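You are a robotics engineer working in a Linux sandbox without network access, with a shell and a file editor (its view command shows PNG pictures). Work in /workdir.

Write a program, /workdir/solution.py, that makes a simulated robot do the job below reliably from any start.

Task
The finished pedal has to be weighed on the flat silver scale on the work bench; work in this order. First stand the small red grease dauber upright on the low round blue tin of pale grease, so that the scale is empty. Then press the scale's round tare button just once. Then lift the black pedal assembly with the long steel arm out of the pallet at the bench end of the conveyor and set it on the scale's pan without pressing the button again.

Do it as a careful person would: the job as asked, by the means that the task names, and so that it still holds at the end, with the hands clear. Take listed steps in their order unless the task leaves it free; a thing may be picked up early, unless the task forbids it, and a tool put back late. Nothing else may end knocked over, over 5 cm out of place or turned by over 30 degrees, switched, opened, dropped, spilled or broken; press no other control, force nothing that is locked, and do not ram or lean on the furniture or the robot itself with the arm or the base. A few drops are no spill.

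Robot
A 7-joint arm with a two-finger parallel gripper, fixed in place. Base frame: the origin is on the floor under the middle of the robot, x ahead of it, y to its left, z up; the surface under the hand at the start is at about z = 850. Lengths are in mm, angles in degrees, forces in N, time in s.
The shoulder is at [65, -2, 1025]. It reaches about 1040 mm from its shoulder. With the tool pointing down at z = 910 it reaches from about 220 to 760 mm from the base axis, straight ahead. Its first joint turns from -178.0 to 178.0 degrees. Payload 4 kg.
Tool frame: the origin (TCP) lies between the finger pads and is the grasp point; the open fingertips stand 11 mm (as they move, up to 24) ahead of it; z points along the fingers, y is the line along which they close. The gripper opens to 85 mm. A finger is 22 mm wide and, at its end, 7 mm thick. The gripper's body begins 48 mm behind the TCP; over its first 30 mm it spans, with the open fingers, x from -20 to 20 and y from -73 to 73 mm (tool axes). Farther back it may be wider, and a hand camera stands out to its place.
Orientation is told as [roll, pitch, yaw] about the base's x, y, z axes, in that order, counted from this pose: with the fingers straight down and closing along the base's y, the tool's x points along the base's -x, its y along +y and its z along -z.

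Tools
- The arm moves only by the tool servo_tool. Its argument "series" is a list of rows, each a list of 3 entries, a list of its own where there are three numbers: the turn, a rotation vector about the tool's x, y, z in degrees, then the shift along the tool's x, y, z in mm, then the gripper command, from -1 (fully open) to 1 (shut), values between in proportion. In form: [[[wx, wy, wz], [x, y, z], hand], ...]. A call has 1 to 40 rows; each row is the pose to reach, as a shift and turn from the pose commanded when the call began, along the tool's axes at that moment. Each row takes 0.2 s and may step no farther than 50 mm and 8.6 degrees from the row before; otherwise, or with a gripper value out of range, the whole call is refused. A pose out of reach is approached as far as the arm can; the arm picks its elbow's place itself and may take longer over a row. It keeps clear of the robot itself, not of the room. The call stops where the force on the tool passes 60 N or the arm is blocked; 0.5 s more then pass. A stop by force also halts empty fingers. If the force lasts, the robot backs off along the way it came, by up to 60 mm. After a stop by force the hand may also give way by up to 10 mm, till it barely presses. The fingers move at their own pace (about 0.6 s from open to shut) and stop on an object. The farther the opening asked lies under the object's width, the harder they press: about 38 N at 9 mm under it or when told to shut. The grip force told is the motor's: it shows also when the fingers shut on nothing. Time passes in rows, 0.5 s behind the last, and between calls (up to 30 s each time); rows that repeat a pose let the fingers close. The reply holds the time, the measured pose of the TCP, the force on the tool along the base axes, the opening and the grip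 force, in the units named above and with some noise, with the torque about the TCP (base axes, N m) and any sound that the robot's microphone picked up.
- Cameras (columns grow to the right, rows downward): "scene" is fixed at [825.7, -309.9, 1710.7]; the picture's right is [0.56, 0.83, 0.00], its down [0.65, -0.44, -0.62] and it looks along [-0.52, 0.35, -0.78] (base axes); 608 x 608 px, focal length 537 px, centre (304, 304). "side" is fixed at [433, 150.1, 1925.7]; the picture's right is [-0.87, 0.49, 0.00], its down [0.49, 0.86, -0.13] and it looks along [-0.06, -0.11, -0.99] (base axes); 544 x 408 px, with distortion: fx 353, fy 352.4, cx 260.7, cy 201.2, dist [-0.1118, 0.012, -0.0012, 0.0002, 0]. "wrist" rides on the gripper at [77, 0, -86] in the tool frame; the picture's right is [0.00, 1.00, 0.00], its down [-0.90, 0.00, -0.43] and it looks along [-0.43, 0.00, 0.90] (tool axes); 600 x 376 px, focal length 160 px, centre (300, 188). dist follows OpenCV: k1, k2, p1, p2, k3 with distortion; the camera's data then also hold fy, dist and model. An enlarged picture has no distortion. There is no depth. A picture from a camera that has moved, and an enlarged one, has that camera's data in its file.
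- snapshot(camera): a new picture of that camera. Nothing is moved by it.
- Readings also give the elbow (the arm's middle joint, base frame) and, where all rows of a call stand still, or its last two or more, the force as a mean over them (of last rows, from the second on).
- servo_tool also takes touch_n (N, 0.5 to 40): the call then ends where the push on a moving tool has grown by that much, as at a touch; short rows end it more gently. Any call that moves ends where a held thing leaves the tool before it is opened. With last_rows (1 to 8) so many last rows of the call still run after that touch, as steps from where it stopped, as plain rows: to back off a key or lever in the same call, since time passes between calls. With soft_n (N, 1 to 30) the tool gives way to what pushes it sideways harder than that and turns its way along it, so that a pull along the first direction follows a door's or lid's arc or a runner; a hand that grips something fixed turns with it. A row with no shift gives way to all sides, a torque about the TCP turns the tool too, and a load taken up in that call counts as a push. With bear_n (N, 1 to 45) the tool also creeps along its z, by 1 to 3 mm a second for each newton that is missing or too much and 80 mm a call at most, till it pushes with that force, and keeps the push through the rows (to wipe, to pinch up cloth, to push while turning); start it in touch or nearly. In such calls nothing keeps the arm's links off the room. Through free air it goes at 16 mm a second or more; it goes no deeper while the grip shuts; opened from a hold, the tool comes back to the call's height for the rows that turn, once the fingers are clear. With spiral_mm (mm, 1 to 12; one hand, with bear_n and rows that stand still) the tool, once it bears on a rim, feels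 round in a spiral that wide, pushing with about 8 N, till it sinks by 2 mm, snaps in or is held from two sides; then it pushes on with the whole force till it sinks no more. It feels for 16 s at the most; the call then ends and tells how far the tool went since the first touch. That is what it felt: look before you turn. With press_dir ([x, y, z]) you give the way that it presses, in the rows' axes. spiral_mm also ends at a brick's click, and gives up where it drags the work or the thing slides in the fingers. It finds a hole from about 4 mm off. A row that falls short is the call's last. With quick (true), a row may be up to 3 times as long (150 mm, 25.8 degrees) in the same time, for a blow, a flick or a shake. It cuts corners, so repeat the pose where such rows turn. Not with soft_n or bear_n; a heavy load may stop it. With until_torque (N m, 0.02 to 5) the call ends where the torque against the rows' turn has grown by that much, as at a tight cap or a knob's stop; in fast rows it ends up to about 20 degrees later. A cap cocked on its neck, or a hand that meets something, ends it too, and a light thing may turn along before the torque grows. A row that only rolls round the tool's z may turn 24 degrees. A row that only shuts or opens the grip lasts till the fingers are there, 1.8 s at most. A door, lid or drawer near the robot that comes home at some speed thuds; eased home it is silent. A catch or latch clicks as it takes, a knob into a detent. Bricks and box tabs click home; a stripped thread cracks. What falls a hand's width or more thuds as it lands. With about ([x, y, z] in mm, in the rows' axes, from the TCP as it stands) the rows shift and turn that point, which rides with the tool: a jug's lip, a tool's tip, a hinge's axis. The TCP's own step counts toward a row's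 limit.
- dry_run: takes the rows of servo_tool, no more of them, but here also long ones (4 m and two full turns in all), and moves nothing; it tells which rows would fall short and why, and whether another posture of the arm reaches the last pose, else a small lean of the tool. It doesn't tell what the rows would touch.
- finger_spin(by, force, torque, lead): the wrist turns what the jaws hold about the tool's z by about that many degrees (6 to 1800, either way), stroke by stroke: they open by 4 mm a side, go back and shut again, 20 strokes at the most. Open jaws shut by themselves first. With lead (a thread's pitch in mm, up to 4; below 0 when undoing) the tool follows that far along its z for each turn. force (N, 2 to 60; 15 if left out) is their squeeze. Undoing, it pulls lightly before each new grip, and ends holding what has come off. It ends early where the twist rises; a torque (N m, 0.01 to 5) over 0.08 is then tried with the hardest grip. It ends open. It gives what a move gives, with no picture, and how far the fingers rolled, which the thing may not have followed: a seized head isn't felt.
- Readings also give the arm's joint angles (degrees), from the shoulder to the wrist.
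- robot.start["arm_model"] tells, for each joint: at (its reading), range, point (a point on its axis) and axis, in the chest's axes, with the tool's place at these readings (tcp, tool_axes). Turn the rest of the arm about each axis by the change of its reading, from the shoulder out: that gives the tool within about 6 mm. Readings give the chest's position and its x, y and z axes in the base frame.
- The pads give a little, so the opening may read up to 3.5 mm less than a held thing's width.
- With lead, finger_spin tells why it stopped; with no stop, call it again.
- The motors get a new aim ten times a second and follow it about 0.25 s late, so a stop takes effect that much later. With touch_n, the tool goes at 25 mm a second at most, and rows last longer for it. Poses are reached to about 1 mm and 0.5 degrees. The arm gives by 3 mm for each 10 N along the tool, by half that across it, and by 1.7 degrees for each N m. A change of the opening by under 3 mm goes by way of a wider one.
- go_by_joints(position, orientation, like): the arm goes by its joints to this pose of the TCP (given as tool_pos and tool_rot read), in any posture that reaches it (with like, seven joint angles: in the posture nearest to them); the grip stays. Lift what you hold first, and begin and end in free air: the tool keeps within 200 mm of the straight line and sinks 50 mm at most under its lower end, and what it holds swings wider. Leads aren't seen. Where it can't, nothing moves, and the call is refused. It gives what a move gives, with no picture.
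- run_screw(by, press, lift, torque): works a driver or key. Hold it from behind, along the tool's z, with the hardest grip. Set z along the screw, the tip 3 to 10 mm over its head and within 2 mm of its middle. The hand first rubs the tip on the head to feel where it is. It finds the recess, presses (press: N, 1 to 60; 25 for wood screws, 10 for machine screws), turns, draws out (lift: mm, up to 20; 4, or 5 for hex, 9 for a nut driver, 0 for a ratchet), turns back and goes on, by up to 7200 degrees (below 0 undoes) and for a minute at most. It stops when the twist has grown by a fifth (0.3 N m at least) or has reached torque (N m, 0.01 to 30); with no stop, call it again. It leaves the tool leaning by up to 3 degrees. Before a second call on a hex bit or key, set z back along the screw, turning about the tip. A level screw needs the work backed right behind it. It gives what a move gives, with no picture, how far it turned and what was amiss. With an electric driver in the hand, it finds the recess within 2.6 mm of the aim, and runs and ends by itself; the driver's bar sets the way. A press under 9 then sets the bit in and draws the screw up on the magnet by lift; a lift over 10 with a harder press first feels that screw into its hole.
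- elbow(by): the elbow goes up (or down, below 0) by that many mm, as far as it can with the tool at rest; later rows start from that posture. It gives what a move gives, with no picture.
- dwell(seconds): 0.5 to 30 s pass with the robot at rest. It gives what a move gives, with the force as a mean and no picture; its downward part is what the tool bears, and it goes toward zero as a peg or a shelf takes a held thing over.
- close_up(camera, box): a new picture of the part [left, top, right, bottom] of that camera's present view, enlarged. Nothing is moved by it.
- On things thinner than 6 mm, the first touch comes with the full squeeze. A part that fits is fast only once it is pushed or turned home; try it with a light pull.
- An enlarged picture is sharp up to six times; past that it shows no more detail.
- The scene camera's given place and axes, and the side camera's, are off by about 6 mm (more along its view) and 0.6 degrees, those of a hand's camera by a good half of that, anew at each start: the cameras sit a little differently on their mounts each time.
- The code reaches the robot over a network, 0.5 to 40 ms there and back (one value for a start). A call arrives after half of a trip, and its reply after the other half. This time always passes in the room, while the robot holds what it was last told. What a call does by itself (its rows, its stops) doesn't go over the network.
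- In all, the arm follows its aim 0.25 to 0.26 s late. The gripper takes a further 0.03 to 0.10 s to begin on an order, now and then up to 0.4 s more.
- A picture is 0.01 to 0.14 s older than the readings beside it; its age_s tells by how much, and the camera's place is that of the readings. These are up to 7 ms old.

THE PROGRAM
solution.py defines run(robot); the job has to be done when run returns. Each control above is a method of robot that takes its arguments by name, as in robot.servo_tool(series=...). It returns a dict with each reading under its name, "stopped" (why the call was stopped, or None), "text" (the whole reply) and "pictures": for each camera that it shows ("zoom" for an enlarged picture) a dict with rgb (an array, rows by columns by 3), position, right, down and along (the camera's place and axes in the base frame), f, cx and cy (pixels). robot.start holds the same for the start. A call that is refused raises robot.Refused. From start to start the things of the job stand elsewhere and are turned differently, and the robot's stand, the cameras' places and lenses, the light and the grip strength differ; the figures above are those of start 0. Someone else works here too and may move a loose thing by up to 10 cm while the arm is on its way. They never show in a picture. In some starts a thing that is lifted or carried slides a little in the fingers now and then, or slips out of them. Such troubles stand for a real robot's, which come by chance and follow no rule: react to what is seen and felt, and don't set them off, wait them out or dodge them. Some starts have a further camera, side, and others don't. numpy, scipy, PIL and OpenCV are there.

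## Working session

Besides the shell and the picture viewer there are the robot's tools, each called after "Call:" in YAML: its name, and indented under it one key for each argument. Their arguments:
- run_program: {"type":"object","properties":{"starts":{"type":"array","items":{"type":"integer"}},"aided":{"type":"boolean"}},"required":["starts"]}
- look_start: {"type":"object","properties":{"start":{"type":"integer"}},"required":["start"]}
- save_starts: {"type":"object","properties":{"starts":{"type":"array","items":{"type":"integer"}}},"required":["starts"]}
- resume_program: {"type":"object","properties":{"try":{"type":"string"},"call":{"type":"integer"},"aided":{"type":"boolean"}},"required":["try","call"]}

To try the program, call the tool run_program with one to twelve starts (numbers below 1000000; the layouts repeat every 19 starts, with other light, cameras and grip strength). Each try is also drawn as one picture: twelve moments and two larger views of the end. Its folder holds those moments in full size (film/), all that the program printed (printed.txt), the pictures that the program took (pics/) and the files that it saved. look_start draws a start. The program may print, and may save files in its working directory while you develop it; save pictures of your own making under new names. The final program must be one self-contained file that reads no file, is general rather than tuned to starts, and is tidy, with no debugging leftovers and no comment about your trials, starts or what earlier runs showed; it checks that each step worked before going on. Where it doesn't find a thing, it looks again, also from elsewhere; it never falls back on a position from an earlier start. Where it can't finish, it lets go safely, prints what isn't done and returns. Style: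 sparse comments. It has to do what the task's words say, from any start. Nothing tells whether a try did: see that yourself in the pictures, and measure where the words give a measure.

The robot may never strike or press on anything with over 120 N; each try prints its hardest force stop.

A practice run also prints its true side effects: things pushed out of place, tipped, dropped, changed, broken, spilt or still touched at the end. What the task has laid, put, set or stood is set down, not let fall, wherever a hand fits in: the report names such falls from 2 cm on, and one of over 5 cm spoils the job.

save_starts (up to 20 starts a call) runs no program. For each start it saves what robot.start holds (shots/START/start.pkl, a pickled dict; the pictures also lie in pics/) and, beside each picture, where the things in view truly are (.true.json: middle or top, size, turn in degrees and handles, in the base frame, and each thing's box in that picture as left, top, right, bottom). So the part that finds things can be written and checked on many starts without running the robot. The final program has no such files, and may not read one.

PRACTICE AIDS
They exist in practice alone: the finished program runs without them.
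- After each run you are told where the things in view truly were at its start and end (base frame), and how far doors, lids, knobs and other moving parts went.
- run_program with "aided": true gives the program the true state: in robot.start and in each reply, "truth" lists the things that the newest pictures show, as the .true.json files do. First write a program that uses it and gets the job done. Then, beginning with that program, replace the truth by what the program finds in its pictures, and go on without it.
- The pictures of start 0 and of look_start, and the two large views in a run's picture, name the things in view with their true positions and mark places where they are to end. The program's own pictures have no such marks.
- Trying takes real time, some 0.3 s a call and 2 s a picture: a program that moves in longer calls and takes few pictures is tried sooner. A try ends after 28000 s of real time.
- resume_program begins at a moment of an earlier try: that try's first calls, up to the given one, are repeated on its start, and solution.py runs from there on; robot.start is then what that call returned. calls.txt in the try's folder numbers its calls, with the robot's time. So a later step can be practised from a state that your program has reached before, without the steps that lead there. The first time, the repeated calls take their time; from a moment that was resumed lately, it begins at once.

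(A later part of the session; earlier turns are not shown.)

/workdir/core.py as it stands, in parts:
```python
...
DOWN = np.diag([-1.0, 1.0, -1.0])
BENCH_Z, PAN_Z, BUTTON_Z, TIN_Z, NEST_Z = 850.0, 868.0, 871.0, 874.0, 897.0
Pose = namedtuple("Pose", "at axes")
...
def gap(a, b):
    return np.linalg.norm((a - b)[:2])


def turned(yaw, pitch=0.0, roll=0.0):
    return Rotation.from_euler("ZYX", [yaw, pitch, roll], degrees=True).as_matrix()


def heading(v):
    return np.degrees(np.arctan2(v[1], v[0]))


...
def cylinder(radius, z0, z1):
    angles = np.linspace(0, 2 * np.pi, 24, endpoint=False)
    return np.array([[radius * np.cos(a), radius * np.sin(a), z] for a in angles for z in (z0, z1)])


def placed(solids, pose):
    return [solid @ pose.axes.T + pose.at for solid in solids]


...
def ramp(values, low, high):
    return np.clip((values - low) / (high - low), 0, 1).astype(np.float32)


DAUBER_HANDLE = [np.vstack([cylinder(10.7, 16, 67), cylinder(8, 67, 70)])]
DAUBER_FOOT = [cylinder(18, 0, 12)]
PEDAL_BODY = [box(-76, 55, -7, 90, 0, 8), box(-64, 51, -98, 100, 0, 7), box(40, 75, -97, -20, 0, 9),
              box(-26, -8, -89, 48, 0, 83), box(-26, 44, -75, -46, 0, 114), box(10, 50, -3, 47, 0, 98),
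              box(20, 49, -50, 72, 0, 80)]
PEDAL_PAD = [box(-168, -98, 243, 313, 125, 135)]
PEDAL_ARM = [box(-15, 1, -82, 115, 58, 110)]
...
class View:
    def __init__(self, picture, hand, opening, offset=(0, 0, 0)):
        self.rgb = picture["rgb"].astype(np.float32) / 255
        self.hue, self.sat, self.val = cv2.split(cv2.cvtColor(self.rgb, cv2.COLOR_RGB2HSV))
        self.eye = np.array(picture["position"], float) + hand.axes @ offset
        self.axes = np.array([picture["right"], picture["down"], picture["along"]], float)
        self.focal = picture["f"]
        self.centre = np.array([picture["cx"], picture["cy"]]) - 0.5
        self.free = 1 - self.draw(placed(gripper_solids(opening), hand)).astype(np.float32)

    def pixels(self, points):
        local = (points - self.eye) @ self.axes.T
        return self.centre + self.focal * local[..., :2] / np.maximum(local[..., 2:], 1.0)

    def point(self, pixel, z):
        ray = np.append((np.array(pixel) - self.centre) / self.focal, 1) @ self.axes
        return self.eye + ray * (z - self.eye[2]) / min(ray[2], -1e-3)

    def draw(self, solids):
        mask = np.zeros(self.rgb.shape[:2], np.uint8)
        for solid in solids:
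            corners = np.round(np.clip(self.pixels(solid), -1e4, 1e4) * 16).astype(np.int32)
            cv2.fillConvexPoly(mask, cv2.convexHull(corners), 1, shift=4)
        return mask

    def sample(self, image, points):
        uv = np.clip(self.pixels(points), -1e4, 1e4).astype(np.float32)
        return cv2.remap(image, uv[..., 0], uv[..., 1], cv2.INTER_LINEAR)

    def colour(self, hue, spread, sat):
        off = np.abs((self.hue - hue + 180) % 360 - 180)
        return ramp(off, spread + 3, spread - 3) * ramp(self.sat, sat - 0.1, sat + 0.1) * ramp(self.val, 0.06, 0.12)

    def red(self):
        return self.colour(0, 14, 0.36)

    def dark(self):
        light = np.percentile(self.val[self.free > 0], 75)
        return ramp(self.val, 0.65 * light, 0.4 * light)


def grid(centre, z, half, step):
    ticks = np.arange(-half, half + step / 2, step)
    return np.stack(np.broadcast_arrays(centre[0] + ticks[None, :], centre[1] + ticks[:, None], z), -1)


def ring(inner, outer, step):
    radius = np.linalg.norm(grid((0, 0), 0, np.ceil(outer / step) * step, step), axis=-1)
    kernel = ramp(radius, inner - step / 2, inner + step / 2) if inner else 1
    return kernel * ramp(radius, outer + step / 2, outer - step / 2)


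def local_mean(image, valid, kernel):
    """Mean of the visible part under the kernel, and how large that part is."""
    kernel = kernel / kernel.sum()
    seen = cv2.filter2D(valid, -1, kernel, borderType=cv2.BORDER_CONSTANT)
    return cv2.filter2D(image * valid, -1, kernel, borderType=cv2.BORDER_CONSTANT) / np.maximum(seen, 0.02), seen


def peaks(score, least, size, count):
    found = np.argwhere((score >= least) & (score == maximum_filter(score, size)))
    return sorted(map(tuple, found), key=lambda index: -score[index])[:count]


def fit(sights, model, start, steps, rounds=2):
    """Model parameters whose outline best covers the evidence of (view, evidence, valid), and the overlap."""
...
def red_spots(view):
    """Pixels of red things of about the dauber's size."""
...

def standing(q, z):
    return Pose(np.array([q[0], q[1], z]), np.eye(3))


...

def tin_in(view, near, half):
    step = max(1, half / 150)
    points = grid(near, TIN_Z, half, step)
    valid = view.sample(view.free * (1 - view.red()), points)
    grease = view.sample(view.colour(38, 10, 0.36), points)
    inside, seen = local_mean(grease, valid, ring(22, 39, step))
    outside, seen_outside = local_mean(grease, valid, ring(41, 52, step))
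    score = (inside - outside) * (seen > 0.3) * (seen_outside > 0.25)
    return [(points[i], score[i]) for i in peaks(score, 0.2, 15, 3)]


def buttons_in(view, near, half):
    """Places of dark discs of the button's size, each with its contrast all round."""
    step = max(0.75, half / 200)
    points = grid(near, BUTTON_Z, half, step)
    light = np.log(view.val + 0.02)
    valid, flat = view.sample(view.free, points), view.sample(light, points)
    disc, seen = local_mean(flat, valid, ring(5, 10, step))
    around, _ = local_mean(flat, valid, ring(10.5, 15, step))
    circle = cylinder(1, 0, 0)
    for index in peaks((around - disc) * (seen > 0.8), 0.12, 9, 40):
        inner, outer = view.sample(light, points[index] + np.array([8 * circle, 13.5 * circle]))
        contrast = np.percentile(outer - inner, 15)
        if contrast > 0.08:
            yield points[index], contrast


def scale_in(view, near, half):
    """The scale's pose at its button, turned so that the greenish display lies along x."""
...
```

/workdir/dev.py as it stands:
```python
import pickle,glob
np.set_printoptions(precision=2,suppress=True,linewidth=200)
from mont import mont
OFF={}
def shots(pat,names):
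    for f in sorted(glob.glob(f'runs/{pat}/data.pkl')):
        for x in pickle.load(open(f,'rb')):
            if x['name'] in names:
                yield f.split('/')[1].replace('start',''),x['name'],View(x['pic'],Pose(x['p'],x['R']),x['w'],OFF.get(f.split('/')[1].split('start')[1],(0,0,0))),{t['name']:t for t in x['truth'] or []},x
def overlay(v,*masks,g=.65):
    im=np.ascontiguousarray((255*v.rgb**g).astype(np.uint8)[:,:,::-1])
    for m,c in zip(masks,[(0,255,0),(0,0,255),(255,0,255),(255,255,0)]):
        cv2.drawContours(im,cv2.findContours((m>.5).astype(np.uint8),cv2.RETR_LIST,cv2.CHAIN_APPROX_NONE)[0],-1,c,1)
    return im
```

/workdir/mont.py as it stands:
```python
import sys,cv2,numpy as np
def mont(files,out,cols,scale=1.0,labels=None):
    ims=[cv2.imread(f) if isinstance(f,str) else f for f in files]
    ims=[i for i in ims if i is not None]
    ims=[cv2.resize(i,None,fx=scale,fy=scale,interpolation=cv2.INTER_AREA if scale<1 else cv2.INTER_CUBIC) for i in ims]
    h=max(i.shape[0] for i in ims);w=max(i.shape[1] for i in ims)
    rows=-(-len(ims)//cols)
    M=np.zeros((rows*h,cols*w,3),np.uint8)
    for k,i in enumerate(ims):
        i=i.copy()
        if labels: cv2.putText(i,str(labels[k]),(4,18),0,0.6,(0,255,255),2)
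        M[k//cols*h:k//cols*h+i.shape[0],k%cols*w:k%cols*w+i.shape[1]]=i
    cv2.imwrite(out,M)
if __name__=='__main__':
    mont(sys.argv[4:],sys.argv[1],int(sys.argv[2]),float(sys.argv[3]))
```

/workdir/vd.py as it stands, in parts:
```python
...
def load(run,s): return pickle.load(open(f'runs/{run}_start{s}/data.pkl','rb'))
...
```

View /workdir/v/a.png

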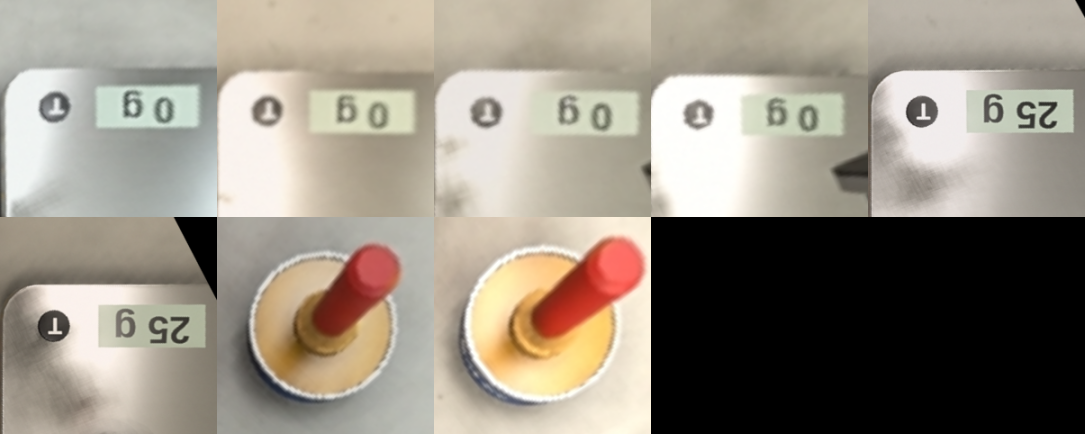

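```bash
cd /workdir && python - <<'E'
s=open('core.py').read()
s=s.replace('''    def __init__(self, picture, hand, opening, offset=(0, 0, 0)):
        self.rgb = picture["rgb"].astype(np.float32) / 255
''','''    def __init__(self, picture, hand, opening, offset, tint):
        self.rgb = (picture["rgb"] / (255 * tint)).astype(np.float32)
''')
s=s.replace('''    def red(self):''','''    def tint(self):
        grey = np.median(self.rgb[(self.free > 0) & (self.sat < 0.4) & (self.dark() == 0)], axis=0)
        return grey / grey.mean()

    def red(self):''')
s=s.replace("ring(5, 10, step)","ring(4, 8.5, step)").replace("ring(10.5, 15, step)","ring(9.5, 14, step)").replace("[8 * circle, 13.5 * circle]","[7 * circle, 12 * circle]")
a=s.index('def tin_in'); b=s.index('def buttons_in')
s=s[:a]+'''def tin_in(view, near, half):
    """The middle of the disc of grease."""
    step = max(1, half / 200)
    points = grid(near, TIN_Z, half, step)
    grease, yellowish, clear = view.colour(38, 12, 0.27), view.colour(42, 25, 0.27), view.free * (1 - view.red())
    valid = view.sample(clear, points)
    inside, _ = local_mean(view.sample(grease, points), valid, ring(22, 39, step))
    outside, seen = local_mean(view.sample(yellowish, points), valid, ring(41, 52, step))
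    found = []
    for index in peaks((inside - outside) * (seen > 0.3), 0.4, 15, 8):
        circles = points[index] + np.array([cylinder(33, 0, 0), cylinder(49, 0, 0)])
        shown = view.sample(clear, circles).min(0)
        rim = view.sample(grease, circles)[0] * (1 - view.sample(yellowish, circles)[1])
        found.append((points[index], (rim * shown).sum() / max(shown.sum(), 24), shown.sum(), (inside - outside)[index]))
    return sorted(found, key=lambda f: -f[1])


'''+s[b:]
open('core.py','w').write(s)
s=open('dev.py').read()
s=s.replace('''        for x in pickle.load(open(f,'rb')):
''','''        d=pickle.load(open(f,'rb')); x=d[0]
        tint=View(x['pic'],Pose(x['p'],x['R']),x['w'],(0,0,0),np.ones(3)).tint()
        for x in d:
''').replace("(0,0,0))),{","(0,0,0)),tint),{").replace("(255*v.rgb**g)","(255*np.clip(v.rgb,0,1)**g)").replace("OFF={}","OFF=pickle.load(open('off.pkl','rb'))")
open('dev.py','w').write(s)
E
cat > t.py <<'E'
exec(open('core.py').read()); exec(open('dev.py').read())
import time
for pat,names,half in [('01[359]_*',['survey'],330),('01*',['scale_far'],150),('019*',['button'],60),('015*',['pedal_over'],150),('01[35]*',['dauber_near'],200)]:
    E=[];t0=time.time();miss=0;B_=[]
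    for n,s,v,T,x in shots(pat,names):
        if 'parts scale tare button' not in T: continue
        B=np.array(T['parts scale tare button']['centre'])
        r=scale_in(v,B if half<300 else [420,500],half)
        good=[f for f in r if gap(f[3],B)<12]; bad=[f for f in r if gap(f[3],B)>=12]
        B_.append(bad[0][0] if bad else 0)
        if not good: miss+=1; continue
        g=good[0]; E.append([*(g[3]-B)[:2],g[4],*g[:3]])
    E=np.array(E)
    if len(E): print(names,len(E),'missed',miss,'mean',E.mean(0),'\n   good',np.sort(E[:,3])[:10],'bad',np.sort(B_)[-5:])
for pat,names,half in [('01[359]_*',['survey'],400),('01*',['tin_held'],130),('01*',['placed'],130),('01*',['pedal_over'],400)]:
    E=[];t0=time.time();miss=0;B_=[]
    for n,s,v,T,x in shots(pat,names):
        if 'grease tin' not in T: continue
        B=np.array(T['grease tin']['centre'])
        r=tin_in(v,B if half<300 else [380,500],half)
        good=[f for f in r if gap(f[0],B)<25]; bad=[f for f in r if gap(f[0],B)>=25]
        B_.append(bad[0][1] if bad else 0)
        if B_[-1]>.6: print('  bad',n,s,bad[0])
        if not good: miss+=1; print('  miss',n,s,B); continue
        g=good[0]; E.append([*(g[0]-B)[:2],*g[1:]])
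    E=np.array(E)
    if len(E): print(names,len(E),'missed',miss,'mean',E.mean(0),'\n   min',E.min(0),'max',E.max(0),'\n   good',np.sort(E[:,2])[:8],'bad',np.sort(B_)[-8:])
E
python t.py
```

```text
['survey'] 21 missed 10 mean [ 0.04 -1.43 -1.67  0.5   0.03  0.46] 
   good [0.04 0.12 0.13 0.19 0.2  0.31 0.39 0.4  0.51 0.54] bad [0.18 0.19 0.2  0.21 0.25]
['scale_far'] 34 missed 0 mean [-0.2  -0.9   0.97  0.8   0.04  0.64] 
   good [0.36 0.4  0.41 0.51 0.59 0.61 0.65 0.69 0.69 0.7 ] bad [0.   0.   0.   0.01 0.04]
['button'] 21 missed 0 mean [-0.96 -0.5   0.48  0.86  0.05  0.68] 
   good [0.46 0.57 0.58 0.65 0.81 0.82 0.82 0.85 0.85 0.88] bad [0.05 0.06 0.06 0.07 0.1 ]
['pedal_over'] 5 missed 0 mean [ 0.15 -2.4   0.4   0.37  0.02  0.71] 
   good [0.14 0.25 0.45 0.47 0.55] bad [0.   0.   0.   0.01 0.04]
['dauber_near'] 25 missed 1 mean [ 0.04 -2.32  5.6   0.75  0.05  0.6 ] 
   good [0.04 0.25 0.33 0.34 0.37 0.66 0.69 0.7  0.7  0.74] bad [0.05 0.05 0.07 0.08 0.09]
  bad 013_19 survey (array([108., 582., 874.]), np.float32(0.6446778), np.float32(26.826765), np.float32(0.4584922))
  bad 013_20 survey (array([ 60., 702., 874.]), np.float32(0.6637683), np.float32(18.0), np.float32(0.69621783))
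  bad 015_36 survey (array([106., 706., 874.]), np.float32(0.6702221), np.float32(34.0), np.float32(0.515007))
  bad 019_31 survey (array([158., 634., 874.]), np.float32(0.63720155), np.float32(30.0), np.float32(0.5027663))
  bad 019_34 survey (array([158., 632., 874.]), np.float32(0.66532004), np.float32(32.0), np.float32(0.49777386))
  bad 019_35 survey (array([104., 752., 874.]), np.float32(0.71449274), np.float32(22.0), np.float32(0.65780115))
['survey'] 31 missed 0 mean [-0.13 -0.1   0.93 46.32  0.91] 
   min [-5.   -3.    0.54 20.    0.49] max [ 4.    4.    1.   48.    0.99] 
   good [0.54 0.54 0.62 0.63 0.83 0.85 0.97 0.98] bad [0.6  0.6  0.64 0.64 0.66 0.67 0.67 0.71]
['tin_held'] 35 missed 0 mean [ 0.97 -0.14  0.95 33.72  0.87] 
   min [-2.   -4.    0.83 27.62  0.75] max [ 5.    3.    1.   48.    0.99] 
   good [0.83 0.85 0.87 0.88 0.88 0.88 0.9  0.91] bad [0.   0.   0.   0.   0.   0.13 0.42 0.47]
['placed'] 34 missed 0 mean [ 1.59  0.06  0.87 41.94  0.82] 
   min [-2.   -4.    0.5  40.18  0.51] max [ 6.    4.    1.   43.91  0.96] 
   good [0.5  0.7  0.71 0.72 0.75 0.78 0.79 0.81] bad [0.   0.08 0.1  0.11 0.15 0.26 0.42 0.47]
  miss 010_10 pedal_over [223. 485. 862.]
  bad 010_14 pedal_over (array([752., 436., 874.]), np.float32(0.617356), np.float32(48.0), np.float32(0.69470173))
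  bad 010_6 pedal_over (array([134., 630., 874.]), np.float32(0.63433176), np.float32(16.0), np.float32(0.7237737))
  miss 013_24 pedal_over [321. 285. 862.]
  miss 013_24 pedal_over [321. 285. 862.]
  bad 013_30 pedal_over (array([144., 676., 874.]), np.float32(0.8148182), np.float32(24.75), np.float32(0.6233516))
  bad 015_37 pedal_over (array([130., 626., 874.]), np.float32(0.62963814), np.float32(35.5), np.float32(0.5293686))
['pedal_over'] 29 missed 3 mean [-0.07  0.24  0.92 35.45  0.93] 
   min [-5.   -5.    0.53 12.71  0.79] max [13.    8.    1.   44.    0.98] 
   good [0.53 0.75 0.75 0.76 0.79 0.83 0.84 0.94] bad [0.58 0.58 0.59 0.6  0.62 0.63 0.63 0.81]
```

```bash
cd /workdir && cat > t.py <<'E'
exec(open('core.py').read()); exec(open('dev.py').read())
A=[];Bn=[];ims=[]
for n,s,v,T,x in shots('01[0359]_*',['survey','tin_held','placed']):
    if 'grease tin' not in T: continue
    B=np.array(T['grease tin']['centre'])
    for f in tin_in(v,[380,500] if s=='survey' else B,400 if s=='survey' else 130):
        c=f[0]+np.array([cylinder(r,0,0) for r in (24,29,34)])
        m=v.sample(v.free*(1-v.red()),c)>.9
        h=v.sample(v.hue,c)[m]; sa=v.sample(v.sat,c)[m]; va=v.sample(v.val,c)[m]
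        row=[*np.percentile(h,[10,50,90]),*np.percentile(sa,[10,50]),np.std(np.log(va)),f[1]]
        if gap(f[0],B)<20:
            A.append(row)
            if f[1]<.7: ims.append((np.clip(v.sample(v.rgb,grid(B,874,60,.5)),0,1)[::-1,:,::-1]*255).astype(np.uint8))
        elif f[1]>.45: Bn.append(row)
for X in (A,Bn): print(len(X)); print(np.percentile(X,[0,5,50,95,100],axis=0))
mont(ims[:10],'v/a.png',5,.8)
E
python t.py
```

```text
112
[[27.57 31.34 33.54  0.09  0.31  0.    0.5 ]
 [29.34 33.3  36.2   0.14  0.37  0.01  0.71]
 [34.77 37.34 39.04  0.34  0.59  0.09  0.98]
 [40.77 41.74 46.98  0.72  0.75  0.19  1.  ]
 [44.18 50.5  70.8   0.76  0.77  0.25  1.  ]]
48
[[ 35.55  37.71  42.57   0.07   0.34   0.04   0.45]
 [ 36.17  37.82  43.75   0.29   0.38   0.04   0.47]
 [ 40.44  45.28  47.52   0.69   0.77   0.23   0.57]
 [ 45.72  47.06  51.23   0.75   0.87   0.38   0.66]
 [ 46.56  48.25 216.83   0.76   0.96   0.67   0.71]]
```

View /workdir/v/a.png

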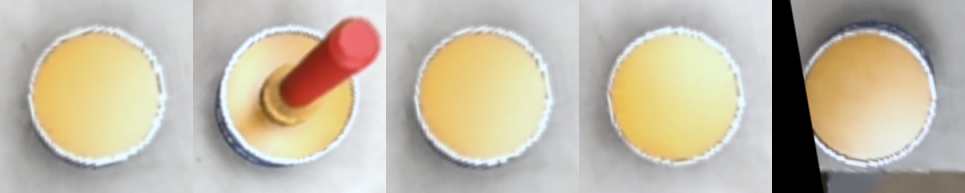

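```bash
cd /workdir && python - <<'E'
s=open('core.py').read()
a=s.index('def tin_in'); b=s.index('def buttons_in')
s=s[:a]+'''def tin_in(view, near, half):
    """The middle of the disc of grease."""
    step = max(1, half / 200)
    points = grid(near, TIN_Z, half, step)
    grease, clear = view.colour(42, 24, 0.18), view.free * (1 - view.red())
    flat, valid = view.sample(grease, points), view.sample(clear, points)
    inside, _ = local_mean(flat, valid, ring(22, 39, step))
    outside, seen = local_mean(flat, valid, ring(41, 52, step))
    found = []
    for index in peaks((inside - outside) * (seen > 0.3), 0.4, 15, 8):
        circles = points[index] + np.array([cylinder(34, 0, 0), cylinder(47, 0, 0)])
        shown, (inner, outer) = view.sample(clear, circles).min(0), view.sample(grease, circles)
        found.append((points[index], 0.5 + np.mean((inner * (1 - outer) - 0.5) * shown), shown.sum(), (inside - outside)[index]))
    return sorted(found, key=lambda f: -f[1])


'''+s[b:]+'''

def pedal_guesses(view, near, half, z):
    """Rough (x, y, yaw) of dark patches shaped like the pedal's base."""
    step = 5
    points = grid(near, z + 25, half + 140, step)
    dark, valid = view.sample(view.dark(), points), view.sample(view.free, points)
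    yaws, scores = range(0, 180, 15), []
    for yaw in yaws:
        local = np.abs(grid((0, 0), 0, 180, step) @ turned(yaw))
        edge = np.maximum(local[..., 0] - 68, local[..., 1] - 100)
        inside, seen = local_mean(dark, valid, np.float32(edge < 0))
        outside, _ = local_mean(dark, valid, np.float32((edge > 10) & (edge < 40)))
        scores.append((inside - outside) * ramp(seen, 0.3, 0.6))
    scores = np.array(scores) * (np.abs(points - points.mean((0, 1))).max(-1) <= half)
    return [(*points[i][:2], yaws[scores[:, i[0], i[1]].argmax()], scores.max(0)[i]) for i in peaks(scores.max(0), 0.25, 15, 3)]


def fit_pedal(view, guess, z):
    pose = lambda q: Pose(np.array([q[0], q[1], z]), turned(q[2]))
    valid = view.free * (1 - view.colour(228, 15, 0.5))
    q, overlap = fit([(view, view.dark(), valid)], lambda q: placed(PEDAL_BODY, pose(q)), guess, [8, 8, 5])
    return q, overlap
'''
open('core.py','w').write(s)
E
cat > t.py <<'E'
exec(open('core.py').read()); exec(open('dev.py').read())
import time
for pat,names,half in [('01[359]_*',['survey'],400),('01*',['tin_held'],130),('01*',['placed'],130),('01*',['pedal_over'],400)]:
    E=[];t0=time.time();miss=0;B_=[]
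    for n,s,v,T,x in shots(pat,names):
        if 'grease tin' not in T: continue
        B=np.array(T['grease tin']['centre'])
        r=tin_in(v,B if half<300 else [380,500],half)
        good=[f for f in r if gap(f[0],B)<25]; bad=[f for f in r if gap(f[0],B)>=25]
        B_.append(bad[0][1] if bad else 0)
        if not good: miss+=1; continue
        g=good[0]; E.append([*(g[0]-B)[:2],*g[1:]])
    E=np.array(E)
    if len(E): print(names,len(E),'missed',miss,'min',E.min(0),'max',E.max(0),'\n   good',np.sort(E[:,2])[:8],'bad',np.sort(B_)[-8:])
ims=[]
for n,s,v,T,x in shots('019*',['pedal_far','pedal_mid','pedal_near']):
    P=np.array(T['pedal assembly']['centre']); t0=time.time()
    g=pedal_guesses(v,[570,-130],250,897)
    r=[fit_pedal(v,[a[0],a[1],a[2]+f],897) for a in g[:1] for f in (0,180)] if s=='pedal_far' else [fit_pedal(v,[P[0]+3,P[1]-4,2],897)]
    q,o=max(r,key=lambda f:f[1])
    print(n,s,[(np.array(a)-[*P[:2],0,0]).round(2).tolist() for a in g],[round(float(f[1]),2) for f in r],q-[*P[:2],0],round(time.time()-t0,1))
    po=Pose(np.array([*q[:2],897]),turned(q[2]))
    ims.append(overlay(v,v.draw(placed(PEDAL_BODY,po)),v.dark()*v.free,v.draw(placed(PEDAL_PAD+PEDAL_ARM,po))))
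mont(ims[9:15],'v/a.png',2,1)
E
python t.py
```

```text
['survey'] 31 missed 0 min [-5.   -3.    0.66 20.    0.74] max [ 4.    4.    1.   48.    0.99] 
   good [0.66 0.71 0.77 0.8  0.83 0.93 0.96 0.98] bad [0.59 0.61 0.62 0.62 0.63 0.64 0.64 0.64]
['tin_held'] 35 missed 0 min [-2.   -4.    0.79 28.    0.75] max [ 5.    3.    1.   48.    0.99] 
   good [0.79 0.79 0.79 0.79 0.8  0.8  0.81 0.81] bad [0.53 0.54 0.54 0.54 0.55 0.55 0.56 0.56]
['placed'] 34 missed 0 min [-3.   -4.    0.72 40.44  0.8 ] max [ 6.    4.    0.94 44.    0.98] 
   good [0.72 0.83 0.84 0.85 0.86 0.86 0.87 0.87] bad [0.32 0.33 0.33 0.38 0.4  0.4  0.47 0.47]
['pedal_over'] 29 missed 3 min [-5.   -5.    0.66 15.02  0.75] max [13.   10.    0.96 44.    0.98] 
   good [0.66 0.68 0.71 0.71 0.71 0.72 0.74 0.75] bad [0.52 0.53 0.53 0.53 0.55 0.56 0.57 0.59]
019_22 pedal_far [[5.0, -7.0, 0.0, 0.77], [-255.0, 113.0, 0.0, 0.49], [-255.0, 163.0, 0.0, 0.49]] [0.8, 0.79] [2.42 2.62 0.36] 0.3
019_22 pedal_mid [[5.0, -7.0, 0.0, 0.83], [-245.0, 38.0, 0.0, 0.71], [-250.0, -57.0, 0.0, 0.54]] [0.83] [2.75 1.29 0.59] 0.2
019_22 pedal_near [[-235.0, 98.0, 0.0, 0.86], [-235.0, 58.0, 0.0, 0.86], [5.0, -12.0, 0.0, 0.81]] [0.87] [ 1.35  0.8  -0.76] 0.2
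019_25 pedal_far [[5.0, -2.0, 0.0, 0.77], [-255.0, 163.0, 0.0, 0.48], [-255.0, 28.0, 0.0, 0.32]] [0.79, 0.79] [ 0.61 -0.01 -0.35] 0.3
019_25 pedal_mid [[5.0, -12.0, 0.0, 0.83], [-250.0, 33.0, 0.0, 0.69]] [0.83] [ 1.75  0.35 -0.31] 0.2
019_25 pedal_near [[-240.0, 93.0, 0.0, 0.84], [0.0, 8.0, 0.0, 0.81]] [0.87] [-0.89 -0.36 -0.94] 0.2
019_28 pedal_far [[0.0, 3.0, 0.0, 0.76], [-255.0, 168.0, 0.0, 0.46], [-245.0, 213.0, 165.0, 0.46]] [0.81, 0.79] [-0.82  2.06  1.01] 0.3
019_28 pedal_mid [[0.0, -7.0, 0.0, 0.83], [-255.0, 38.0, 0.0, 0.76], [-255.0, -47.0, 0.0, 0.54]] [0.84] [-0.07  1.29  0.43] 0.2
019_28 pedal_near [[-240.0, 58.0, 0.0, 0.88], [-240.0, 63.0, 0.0, 0.88], [-240.0, 68.0, 0.0, 0.88]] [0.86] [-1.42  0.9  -0.72] 0.2
019_31 pedal_far [[5.0, 3.0, 0.0, 0.78], [-280.0, 183.0, 60.0, 0.5], [-200.0, -217.0, 165.0, 0.31]] [0.82, 0.73] [ 2.56 -0.65 -0.3 ] 0.3
019_31 pedal_mid [[5.0, -7.0, 0.0, 0.84], [-245.0, 33.0, 0.0, 0.76], [-250.0, -77.0, 0.0, 0.59]] [0.86] [ 2.37 -0.64 -0.15] 0.2
019_31 pedal_near [[-245.0, 68.0, 0.0, 0.96], [-245.0, 73.0, 0.0, 0.96], [-245.0, 78.0, 0.0, 0.96]] [0.88] [-0.12 -0.92 -0.57] 0.2
019_32 pedal_far [[5.0, 3.0, 0.0, 0.72], [-255.0, 178.0, 0.0, 0.45], [120.0, -172.0, 90.0, 0.28]] [0.76, 0.76] [  2.39   2.02 180.49] 0.3
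019_32 pedal_mid [[5.0, -7.0, 0.0, 0.82], [-250.0, 33.0, 0.0, 0.77], [-250.0, -67.0, 0.0, 0.54]] [0.84] [2.99 0.63 0.58] 0.2
019_32 pedal_near [[-250.0, 88.0, 0.0, 0.96], [5.0, 8.0, 15.0, 0.79]] [0.84] [ 1.05  0.46 -0.44] 0.2
019_34 pedal_far [[5.0, 3.0, 0.0, 0.76], [-290.0, 183.0, 60.0, 0.51], [-150.0, -202.0, 90.0, 0.31]] [0.85, 0.75] [ 1.64 -0.76 -0.72] 0.3
019_34 pedal_mid [[0.0, -12.0, 0.0, 0.81], [-255.0, 43.0, 0.0, 0.79]] [0.84] [ 1.5  -0.57 -0.12] 0.2
019_34 pedal_near [[-250.0, 93.0, 0.0, 0.97], [5.0, 3.0, 15.0, 0.83]] [0.89] [-0.92 -0.3  -1.37] 0.2
019_35 pedal_far [[5.0, -2.0, 0.0, 0.74], [-255.0, 163.0, 0.0, 0.48], [120.0, -172.0, 90.0, 0.28]] [0.79, 0.78] [1.68 0.22 0.39] 0.3
019_35 pedal_mid [[5.0, -12.0, 0.0, 0.82], [-255.0, 43.0, 0.0, 0.77]] [0.83] [ 1.69 -0.84  0.03] 0.2
019_35 pedal_near [[-250.0, 103.0, 0.0, 0.92], [5.0, 8.0, 15.0, 0.79]] [0.85] [ 0.22  3.82 -0.53] 0.2
```

View /workdir/v/a.png

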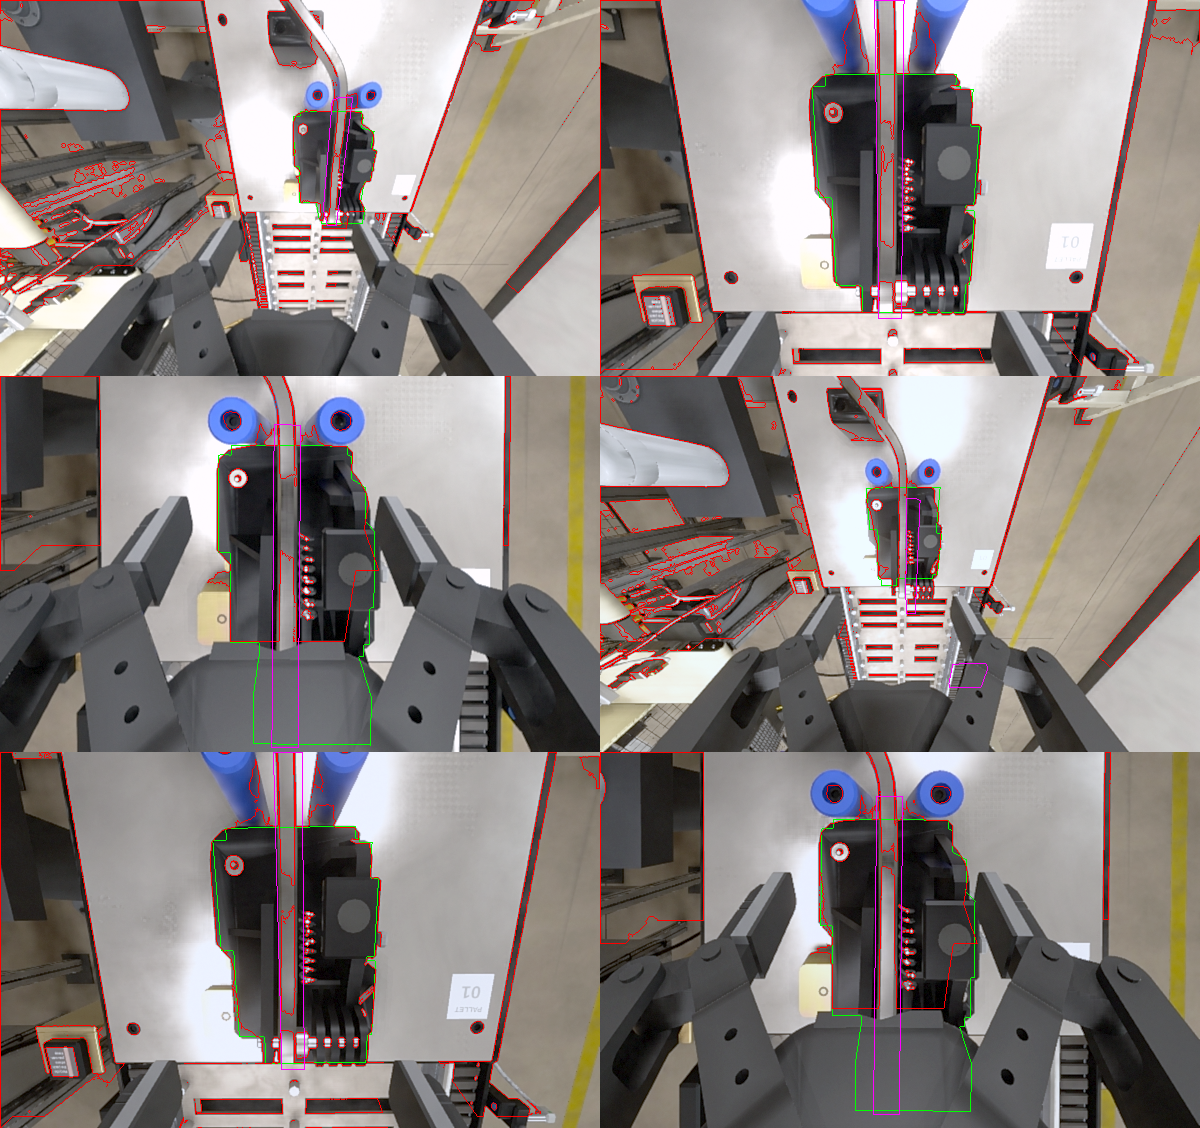

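```bash
cd /workdir && cat > t.py <<'E'
exec(open('core.py').read()); exec(open('dev.py').read())
ims=[]
for n,s,v,T,x in shots('018*',['pedal']):
    P=np.array(T['pedal assembly']['centre']); po=Pose(np.array([*P[:2],897]),np.eye(3))
    e=Rotation.from_matrix(x['R']@DOWN).as_euler('ZYX',degrees=True)
    m=v.draw(placed(PEDAL_PAD,po))
    print(len(ims),x['p']-[*P[:2],0],e,round(v.focal),(m*v.free).sum())
    if (m*v.free).sum()>200: ims.append(overlay(v,v.draw(placed(PEDAL_BODY,po)),m*0,m))
for n,s,v,T,x in shots('019_start3[12]',['survey']):
    P=np.array([625 if n=='019_31' else 575,-148]); po=Pose(np.array([*P[:2],897]),np.eye(3))
    m=v.draw(placed(PEDAL_PAD,po)); ims.append(overlay(v,v.draw(placed(PEDAL_BODY,po)),m*0,m))
mont(ims[:6],'v/a.png',2,.9)
E
python t.py
```

```text
0 [ -44.9   48.2 1150. ] [-89.9  25.   -0.1] 160 2897.0
1 [   0.5   -1.6 1114.6] [-90.2  25.    0.2] 160 1139.0
2 [  -1.8   62.  1065.5] [-89.9  25.1  -0.3] 160 2685.0
3 [-108.7   -0.7 1087.7] [-89.8  25.    0.2] 160 0.0
3 [  67.4    1.  1069.4] [-90.3  25.   -0.2] 160 0.0
3 [   0.  -112.2 1086.3] [-90.2  25.    0.2] 160 0.0
3 [   1.5  131.9 1087. ] [-89.5  -0.3  -0.1] 160 6853.0
4 [  -0.4 -151.4 1060.7] [-90.1  35.3   0.1] 160 0.0
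4 [ -58.5   -0.4 1104.7] [-135.    10.1    0.2] 160 6447.0
5 [ -43.     0.3 1086.6] [180.  25.   0.] 160 2777.0
6 [-154.1  -20.6 1059.4] [-179.9   34.9   -0.2] 160 1619.0
7 [  36.7    2.9 1062.7] [-179.9   25.     0.5] 160 0.0
7 [  -3.1   -2.3 1083. ] [-40.1   0.3   0.2] 160 0.0
7 [  59.8   61.1 1064.9] [-40.1   0.1  -0. ] 160 0.0
```

View /workdir/v/a.png

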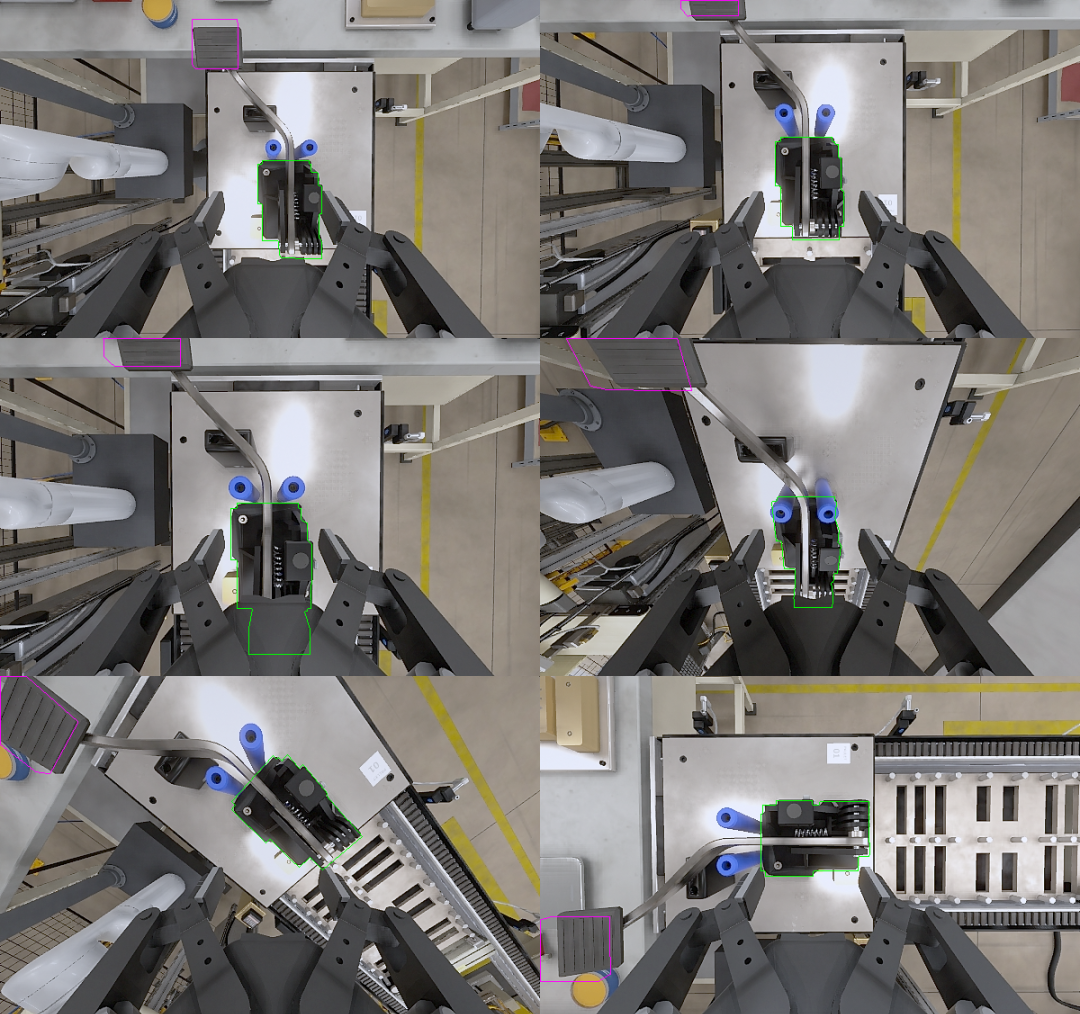

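```bash
cd /workdir && cat > t.py <<'E'
exec(open('core.py').read()); exec(open('dev.py').read())
ims=[]
for n,s,v,T,x in shots('018*',['lying']):
    t=T['grease dauber']; D=np.array(t['centre']); print(t,x['p'],v.focal)
    c=v.pixels(D).astype(int); h=int(60*v.focal/((D-v.eye)@v.axes[2]))
    im=cv2.copyMakeBorder(overlay(v,g=1),h,h,h,h,0)[c[1]:c[1]+2*h,c[0]:c[0]+2*h]
    ims.append(cv2.resize(im,(280,280)))
mont(ims,'v/a.png',4,1)
E
python t.py
```

```text
{'name': 'grease dauber', 'centre': [267.0, 562.0, 865.0], 'size': [36.0, 36.0, 70.0], 'yaw': 106.0, 'tilt': 97, 'foot_top_z': [836.0, 895.0]} [ 246.9  552.9 1110.5] 160.4
{'name': 'grease dauber', 'centre': [267.0, 562.0, 865.0], 'size': [36.0, 36.0, 70.0], 'yaw': 106.0, 'tilt': 97, 'foot_top_z': [836.0, 895.0]} [250.7 553.1 988.9] 320.8
{'name': 'grease dauber', 'centre': [267.0, 562.0, 865.0], 'size': [36.0, 36.0, 70.0], 'yaw': 106.0, 'tilt': 97, 'foot_top_z': [836.0, 895.0]} [251.3 556.2 990.2] 320.8
{'name': 'grease dauber', 'centre': [267.0, 562.0, 865.0], 'size': [36.0, 36.0, 70.0], 'yaw': 106.0, 'tilt': 97, 'foot_top_z': [836.0, 895.0]} [248.8 553.7 959.7] 320.8
```

View /workdir/v/a.png

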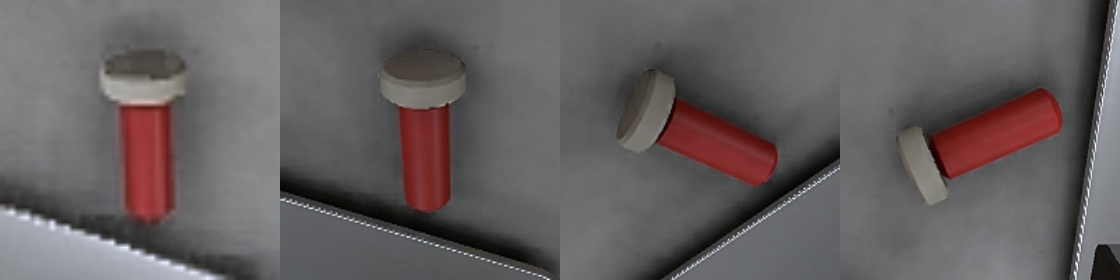

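```bash
cd /workdir && python - <<'E'
s=open('core.py').read()
a=s.index('def standing(q'); b=s.index('def tin_in')
s=s[:a]+'''def dauber_pose(q, z):
    """Standing at (x, y), or lying with its handle round (x, y) and turned by a third value."""
    if len(q) == 2:
        return Pose(np.array([*q, z]), np.eye(3))
    axes = turned(q[2], 97)
    return Pose(np.array([*q[:2], z + 14]) - 43 * axes[:, 2], axes)


def dauber_fits(view, spot, supports):
    sight = (view, view.red(), view.free)
    beige = (view.rgb[..., 0] - view.rgb[..., 2]) / (view.val + 0.05)
    out = []
    for z in supports:
        model = lambda q: placed(DAUBER_HANDLE, dauber_pose(q, z))
        q, overlap = fit([sight], model, view.point(spot, z + 42)[:2], [3, 3])
        out.append((dauber_pose(q, z), overlap, 0))
    for z in supports:
        model = lambda q: placed(DAUBER_HANDLE, dauber_pose(q, z))
        tries = [fit([sight], model, [*view.point(spot, z + 14)[:2], yaw], [3, 3, 25], 1) for yaw in (0, 60, 120)]
        q = max(tries, key=lambda t: t[1])[0]
        for turn in (0, 180):
            qq, overlap = fit([sight], model, q + [0, 0, turn], [2, 2, 4], 1)
            foot = view.draw(placed(DAUBER_FOOT, dauber_pose(qq, z))) * (sight[1] < 0.1)
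            out.append((dauber_pose(qq, z), overlap, np.median(beige[foot > 0])))
    return out


'''+s[b:]
open('core.py','w').write(s)
E
cat > t.py <<'E'
exec(open('core.py').read()); exec(open('dev.py').read())
import time
for n,s,v,T,x in shots('018*',['lying']):
    D=np.array(T['grease dauber']['centre']); sp=sorted(red_spots(v),key=lambda c:gap(v.point(c,903),D))
    print([(round(float(o),2),round(float(b),2),round(heading(p.axes[:,2]))) for p,o,b in dauber_fits(v,sp[0],(850,868))])
for pat,names in [('01[59]_*',['survey']),('01*',['dauber_far']),('015_*',['dauber_near']),('015_*',['dauber_in']),('015_*',['placed'])]:
    E=[];t0=time.time()
    for n,s,v,T,x in shots(pat,names):
        if 'grease dauber' not in T: continue
        D=np.array(T['grease dauber']['centre']); z=D[2]-35
        sp=sorted(red_spots(v),key=lambda c:gap(v.point(c,903),D))
        r=dauber_fits(v,sp[0],(850,z)); o=[f[1] for f in r]
        E.append([o[1],o[1]-o[0],max(o[:2])-max(o[2:4]),max(o[:2])-max(o[4:])])
    E=np.array(E); print(names,len(E),round((time.time()-t0)/len(E),2)); print(np.sort(E,0).T[:,:14])
E
python t.py
```

```text
[(0.73, 0.0, 0), (0.74, 0.0, 0), (0.84, 0.08, 21), (0.81, -0.03, -159), (0.77, 0.08, 20), (0.75, -0.07, -160)]
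[(0.79, 0.0, 0), (0.66, 0.0, 0), (0.81, 0.08, 22), (0.75, -0.02, -157), (0.69, 0.08, 22), (0.64, -0.03, -155)]
[(0.55, 0.0, 0), (0.5, 0.0, 0), (0.87, 0.09, 21), (0.86, -0.01, -154), (0.74, 0.08, 18), (0.72, -0.04, -155)]
[(0.49, 0.0, 0), (0.45, 0.0, 0), (0.96, 0.06, 22), (0.93, -0.02, -152), (0.79, -0.02, -155), (0.78, 0.01, 24)]
['survey'] 19 0.32
[[ 0.    0.53  0.68  0.68  0.71  0.72  0.73  0.74  0.79  0.8   0.81  0.82  0.82  0.84]
 [-0.09 -0.09 -0.08 -0.08 -0.08 -0.07 -0.07 -0.07 -0.07 -0.07 -0.07 -0.06 -0.06 -0.06]
 [-0.45 -0.1  -0.09 -0.07 -0.07 -0.05 -0.05 -0.04 -0.02 -0.02 -0.01 -0.01  0.06  0.09]
 [-0.44 -0.06 -0.06 -0.05 -0.02 -0.01 -0.   -0.   -0.   -0.   -0.    0.01  0.11  0.13]]
['dauber_far'] 16 0.37
[[ 0.66  0.69  0.75  0.75  0.76  0.77  0.82  0.86  0.88  0.92  0.92  0.92  0.93  0.93]
 [-0.13 -0.13 -0.12 -0.12 -0.12 -0.11 -0.09 -0.08 -0.05 -0.03  0.    0.01  0.02  0.03]
 [ 0.01  0.03  0.06  0.06  0.06  0.07  0.07  0.1   0.12  0.16  0.17  0.18  0.19  0.2 ]
 [ 0.02  0.03  0.03  0.04  0.05  0.06  0.08  0.12  0.15  0.16  0.23  0.24  0.24  0.25]]
['dauber_near'] 13 0.35
[[ 0.89  0.92  0.94  0.96  0.96  0.96  0.96  0.97  0.97  0.97  0.97  0.97  0.98]
 [-0.    0.04  0.05  0.09  0.11  0.12  0.13  0.13  0.14  0.15  0.15  0.16  0.16]
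 [ 0.05  0.06  0.11  0.11  0.14  0.15  0.16  0.17  0.17  0.18  0.21  0.21  0.22]
 [ 0.05  0.05  0.08  0.11  0.12  0.12  0.12  0.13  0.13  0.14  0.15  0.16  0.16]]
['dauber_in'] 12 0.65
[[ 0.82  0.84  0.86  0.88  0.95  0.95  0.95  0.96  0.96  0.96  0.98  0.98]
 [-0.03  0.02  0.04  0.07  0.08  0.12  0.13  0.13  0.15  0.16  0.19  0.22]
 [ 0.06  0.07  0.09  0.09  0.09  0.15  0.18  0.18  0.18  0.19  0.19  0.24]
 [ 0.03  0.04  0.05  0.05  0.08  0.13  0.14  0.14  0.14  0.14  0.15  0.16]]
['placed'] 10 0.38
[[ 0.66  0.8   0.81  0.81  0.83  0.83  0.84  0.85  0.85  0.85]
 [-0.17 -0.1  -0.1  -0.07 -0.04 -0.04 -0.03 -0.03 -0.02  0.01]
 [ 0.03  0.04  0.05  0.05  0.06  0.09  0.1   0.11  0.12  0.12]
 [ 0.01  0.01  0.02  0.05  0.06  0.06  0.13  0.15  0.19  0.2 ]]
```

```bash
cd /workdir && python - <<'E'
import pickle,glob,collections,numpy as np
C=collections.Counter()
for f in glob.glob('shots/*/start.pkl'):
    s=pickle.load(open(f,'rb')); p=s['pictures']['wrist']; C[(p['rgb'].shape,p['f'],p['cx'],p['cy'],tuple(sorted(p)))]+=1
for f in glob.glob('runs/01*/data.pkl'):
    p=pickle.load(open(f,'rb'))[0]['pic']; C[(p['rgb'].shape,p['f'],p['cx'],p['cy'],tuple(sorted(p)))]+=1
for k,n in C.items(): print(n,k)
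print([ (j['range']) for j in s['arm_model']['joints']] if 'joints' in s['arm_model'] else s['arm_model'].keys())
print({k:v for k,v in s.items() if k in('grip_width','finger_force','stopped')})
E
grep -n "rise\|ease\|take" -B1 -A1 aided2.py | sed -n 1,40p; cat runs/015_start33/log.txt | tail -6 | cut -c1-220; grep -h "blocked" runs/015*/log.txt | head -3 | cut -c1-200
```

```text
64 ((376, 600, 3), 160.4, 300.0, 188.0, ('age_s', 'along', 'cx', 'cy', 'down', 'f', 'position', 'rgb', 'right'))
dict_keys(['at', 'range', 'point', 'axis', 'slides', 'tcp', 'tool_axes'])
{'stopped': None, 'grip_width': 85.4, 'finger_force': 0.1}
15-    def __init__(s,robot):
16:        s.r=robot; s.opening=85; s.take(robot.start)
17:    def take(s,rep):
18-        s.last=rep; s.p=np.array(rep['tool_pos'],float)
--
26-        rows=[[(w*k/n).tolist(),(d*k/n).tolist(),1-2*s.opening/85] for k in list(range(1,n+1))+[n]*hold]
27:        return s.take(s.r.servo_tool(series=rows,**kw))
28-    def go(s,p,R=None,**kw):
--
34-        T={t['name']:t for t in r.get('truth',[])}
35:        for n in ['grease dauber','grease tin','parts scale pan','parts scale tare button','pedal assembly']:
36-            if n in T:
--
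55-    def lost(n):
56:        print('LOST',n,a.last['t'],a.p); robot.dwell(seconds=1); shot('lost'); upd(robot.snapshot(camera='scene'),'lost'); print(K['grease dauber'],K['pedal assembly'])
57-    upd(robot.start,'start')
--
60-    for attempt in range(4):
61:        D=K['grease dauber'];G=K['grease tin']; t=lean(D+[0,0,100],G+[0,0,130])
62-        R=tool(azim(D)-30,t)
--
64-        lg('near',a.go(D+[0,0,22]-50*R[:,2],R,step=20)); shot('dauber_near',D,130)
65:        if np.linalg.norm(K['grease dauber']-D)>5: continue
66-        lg('down',a.go(D+[0,0,20],step=15)); shot('dauber_in',D,70)
67:        if np.linalg.norm(K['grease dauber']-D)>5: continue
68-        lg('shut',a.shift(opening=0,hold=3))
--
71-        for k in range(3):
72:            G=K['grease tin']
73-            r=lg('go',a.go([G[0],G[1],a.p[2]],tool(azim(G)-30,t),step=20,hold=2)); shot('tin_held',G,90)
74-            if a.w<10 or r['stopped']: return lost('dauber carry')
75:            if np.linalg.norm(K['grease tin']-G)<5: break
76-        lg('touch',a.shift([0,0,-35],step=2,touch_n=3))
--
102-        lg('null',a.shift(0.5*f,hold=3))
103:    lg('take',a.shift([0.8,0,7],[0,1.2,0],step=2,hold=3))
104-    for k in range(25):
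--
108-        if f[2]<-17.5:
109:            lg('ease',a.shift([0.5*f[0],0.3*f[1],-2],[0,np.clip((a.T[1]+0.17)*3,-.7,.7),0],hold=3))
near 6.8 [346.1 612.1 973.7] [-0.8  0.1  0. ] [-0.01 -0.04  0.01] 69.9 0.0  
down 8.4 [354.  618.7 922.3] [ 0.4 -0.2 -0.2] [-0.03 -0.02 -0.03] 70.4 0.1  
shut 10.2 [353.8 618.8 922.3] [-0.1  0.  -0. ] [ 0.01 -0.01  0.01] 21.4 35.5  REL [  0.   0. -19.] 0
lift 11.7 [354.1 619.3 945. ] [-0.2  0.1 -0.1] [ 0.01 -0.01 -0.06] 21.4 35.1  REL [ -0.  -0. -19.] 0
go 14.6 [199.3 495.1 945.3] [-1.1  0.5  0.3] [-0.07 -0.1  -0.01] 0.3 28.0 ['stopped in row 12: the held thing left the tool; t'] REL [ 70.  56. -60.] 0
   moved grease dauber [354. 619. 903.] [269. 551. 885.] 0 -35.0 at tin_held
carry 76.5 [611.9 443.9 964. ] [ -0.4   0.2 -11. ] [-0.23 -0.47 -0.07] 12.1 27.4 ['stopped in row 18: the arm was blocked; the comman'] REL [  5. -55. -35.] 3
carry 75.0 [547.4 491.  963.4] [ -0.2   0.4 -13.8] [ 0.09 -0.31 -0.05] 11.9 26.8 ['stopped in row 17: the arm was blocked; the comman'] REL [  6. -56. -31.] 3
carry 79.1 [490.8 546.3 974.7] [ -0.3   0.4 -14.2] [ 0.23 -0.35  0.02] 11.9 23.9 ['stopped in row 22: the arm was blocked; the comman'] REL [  5. -56. -46.] 2
```

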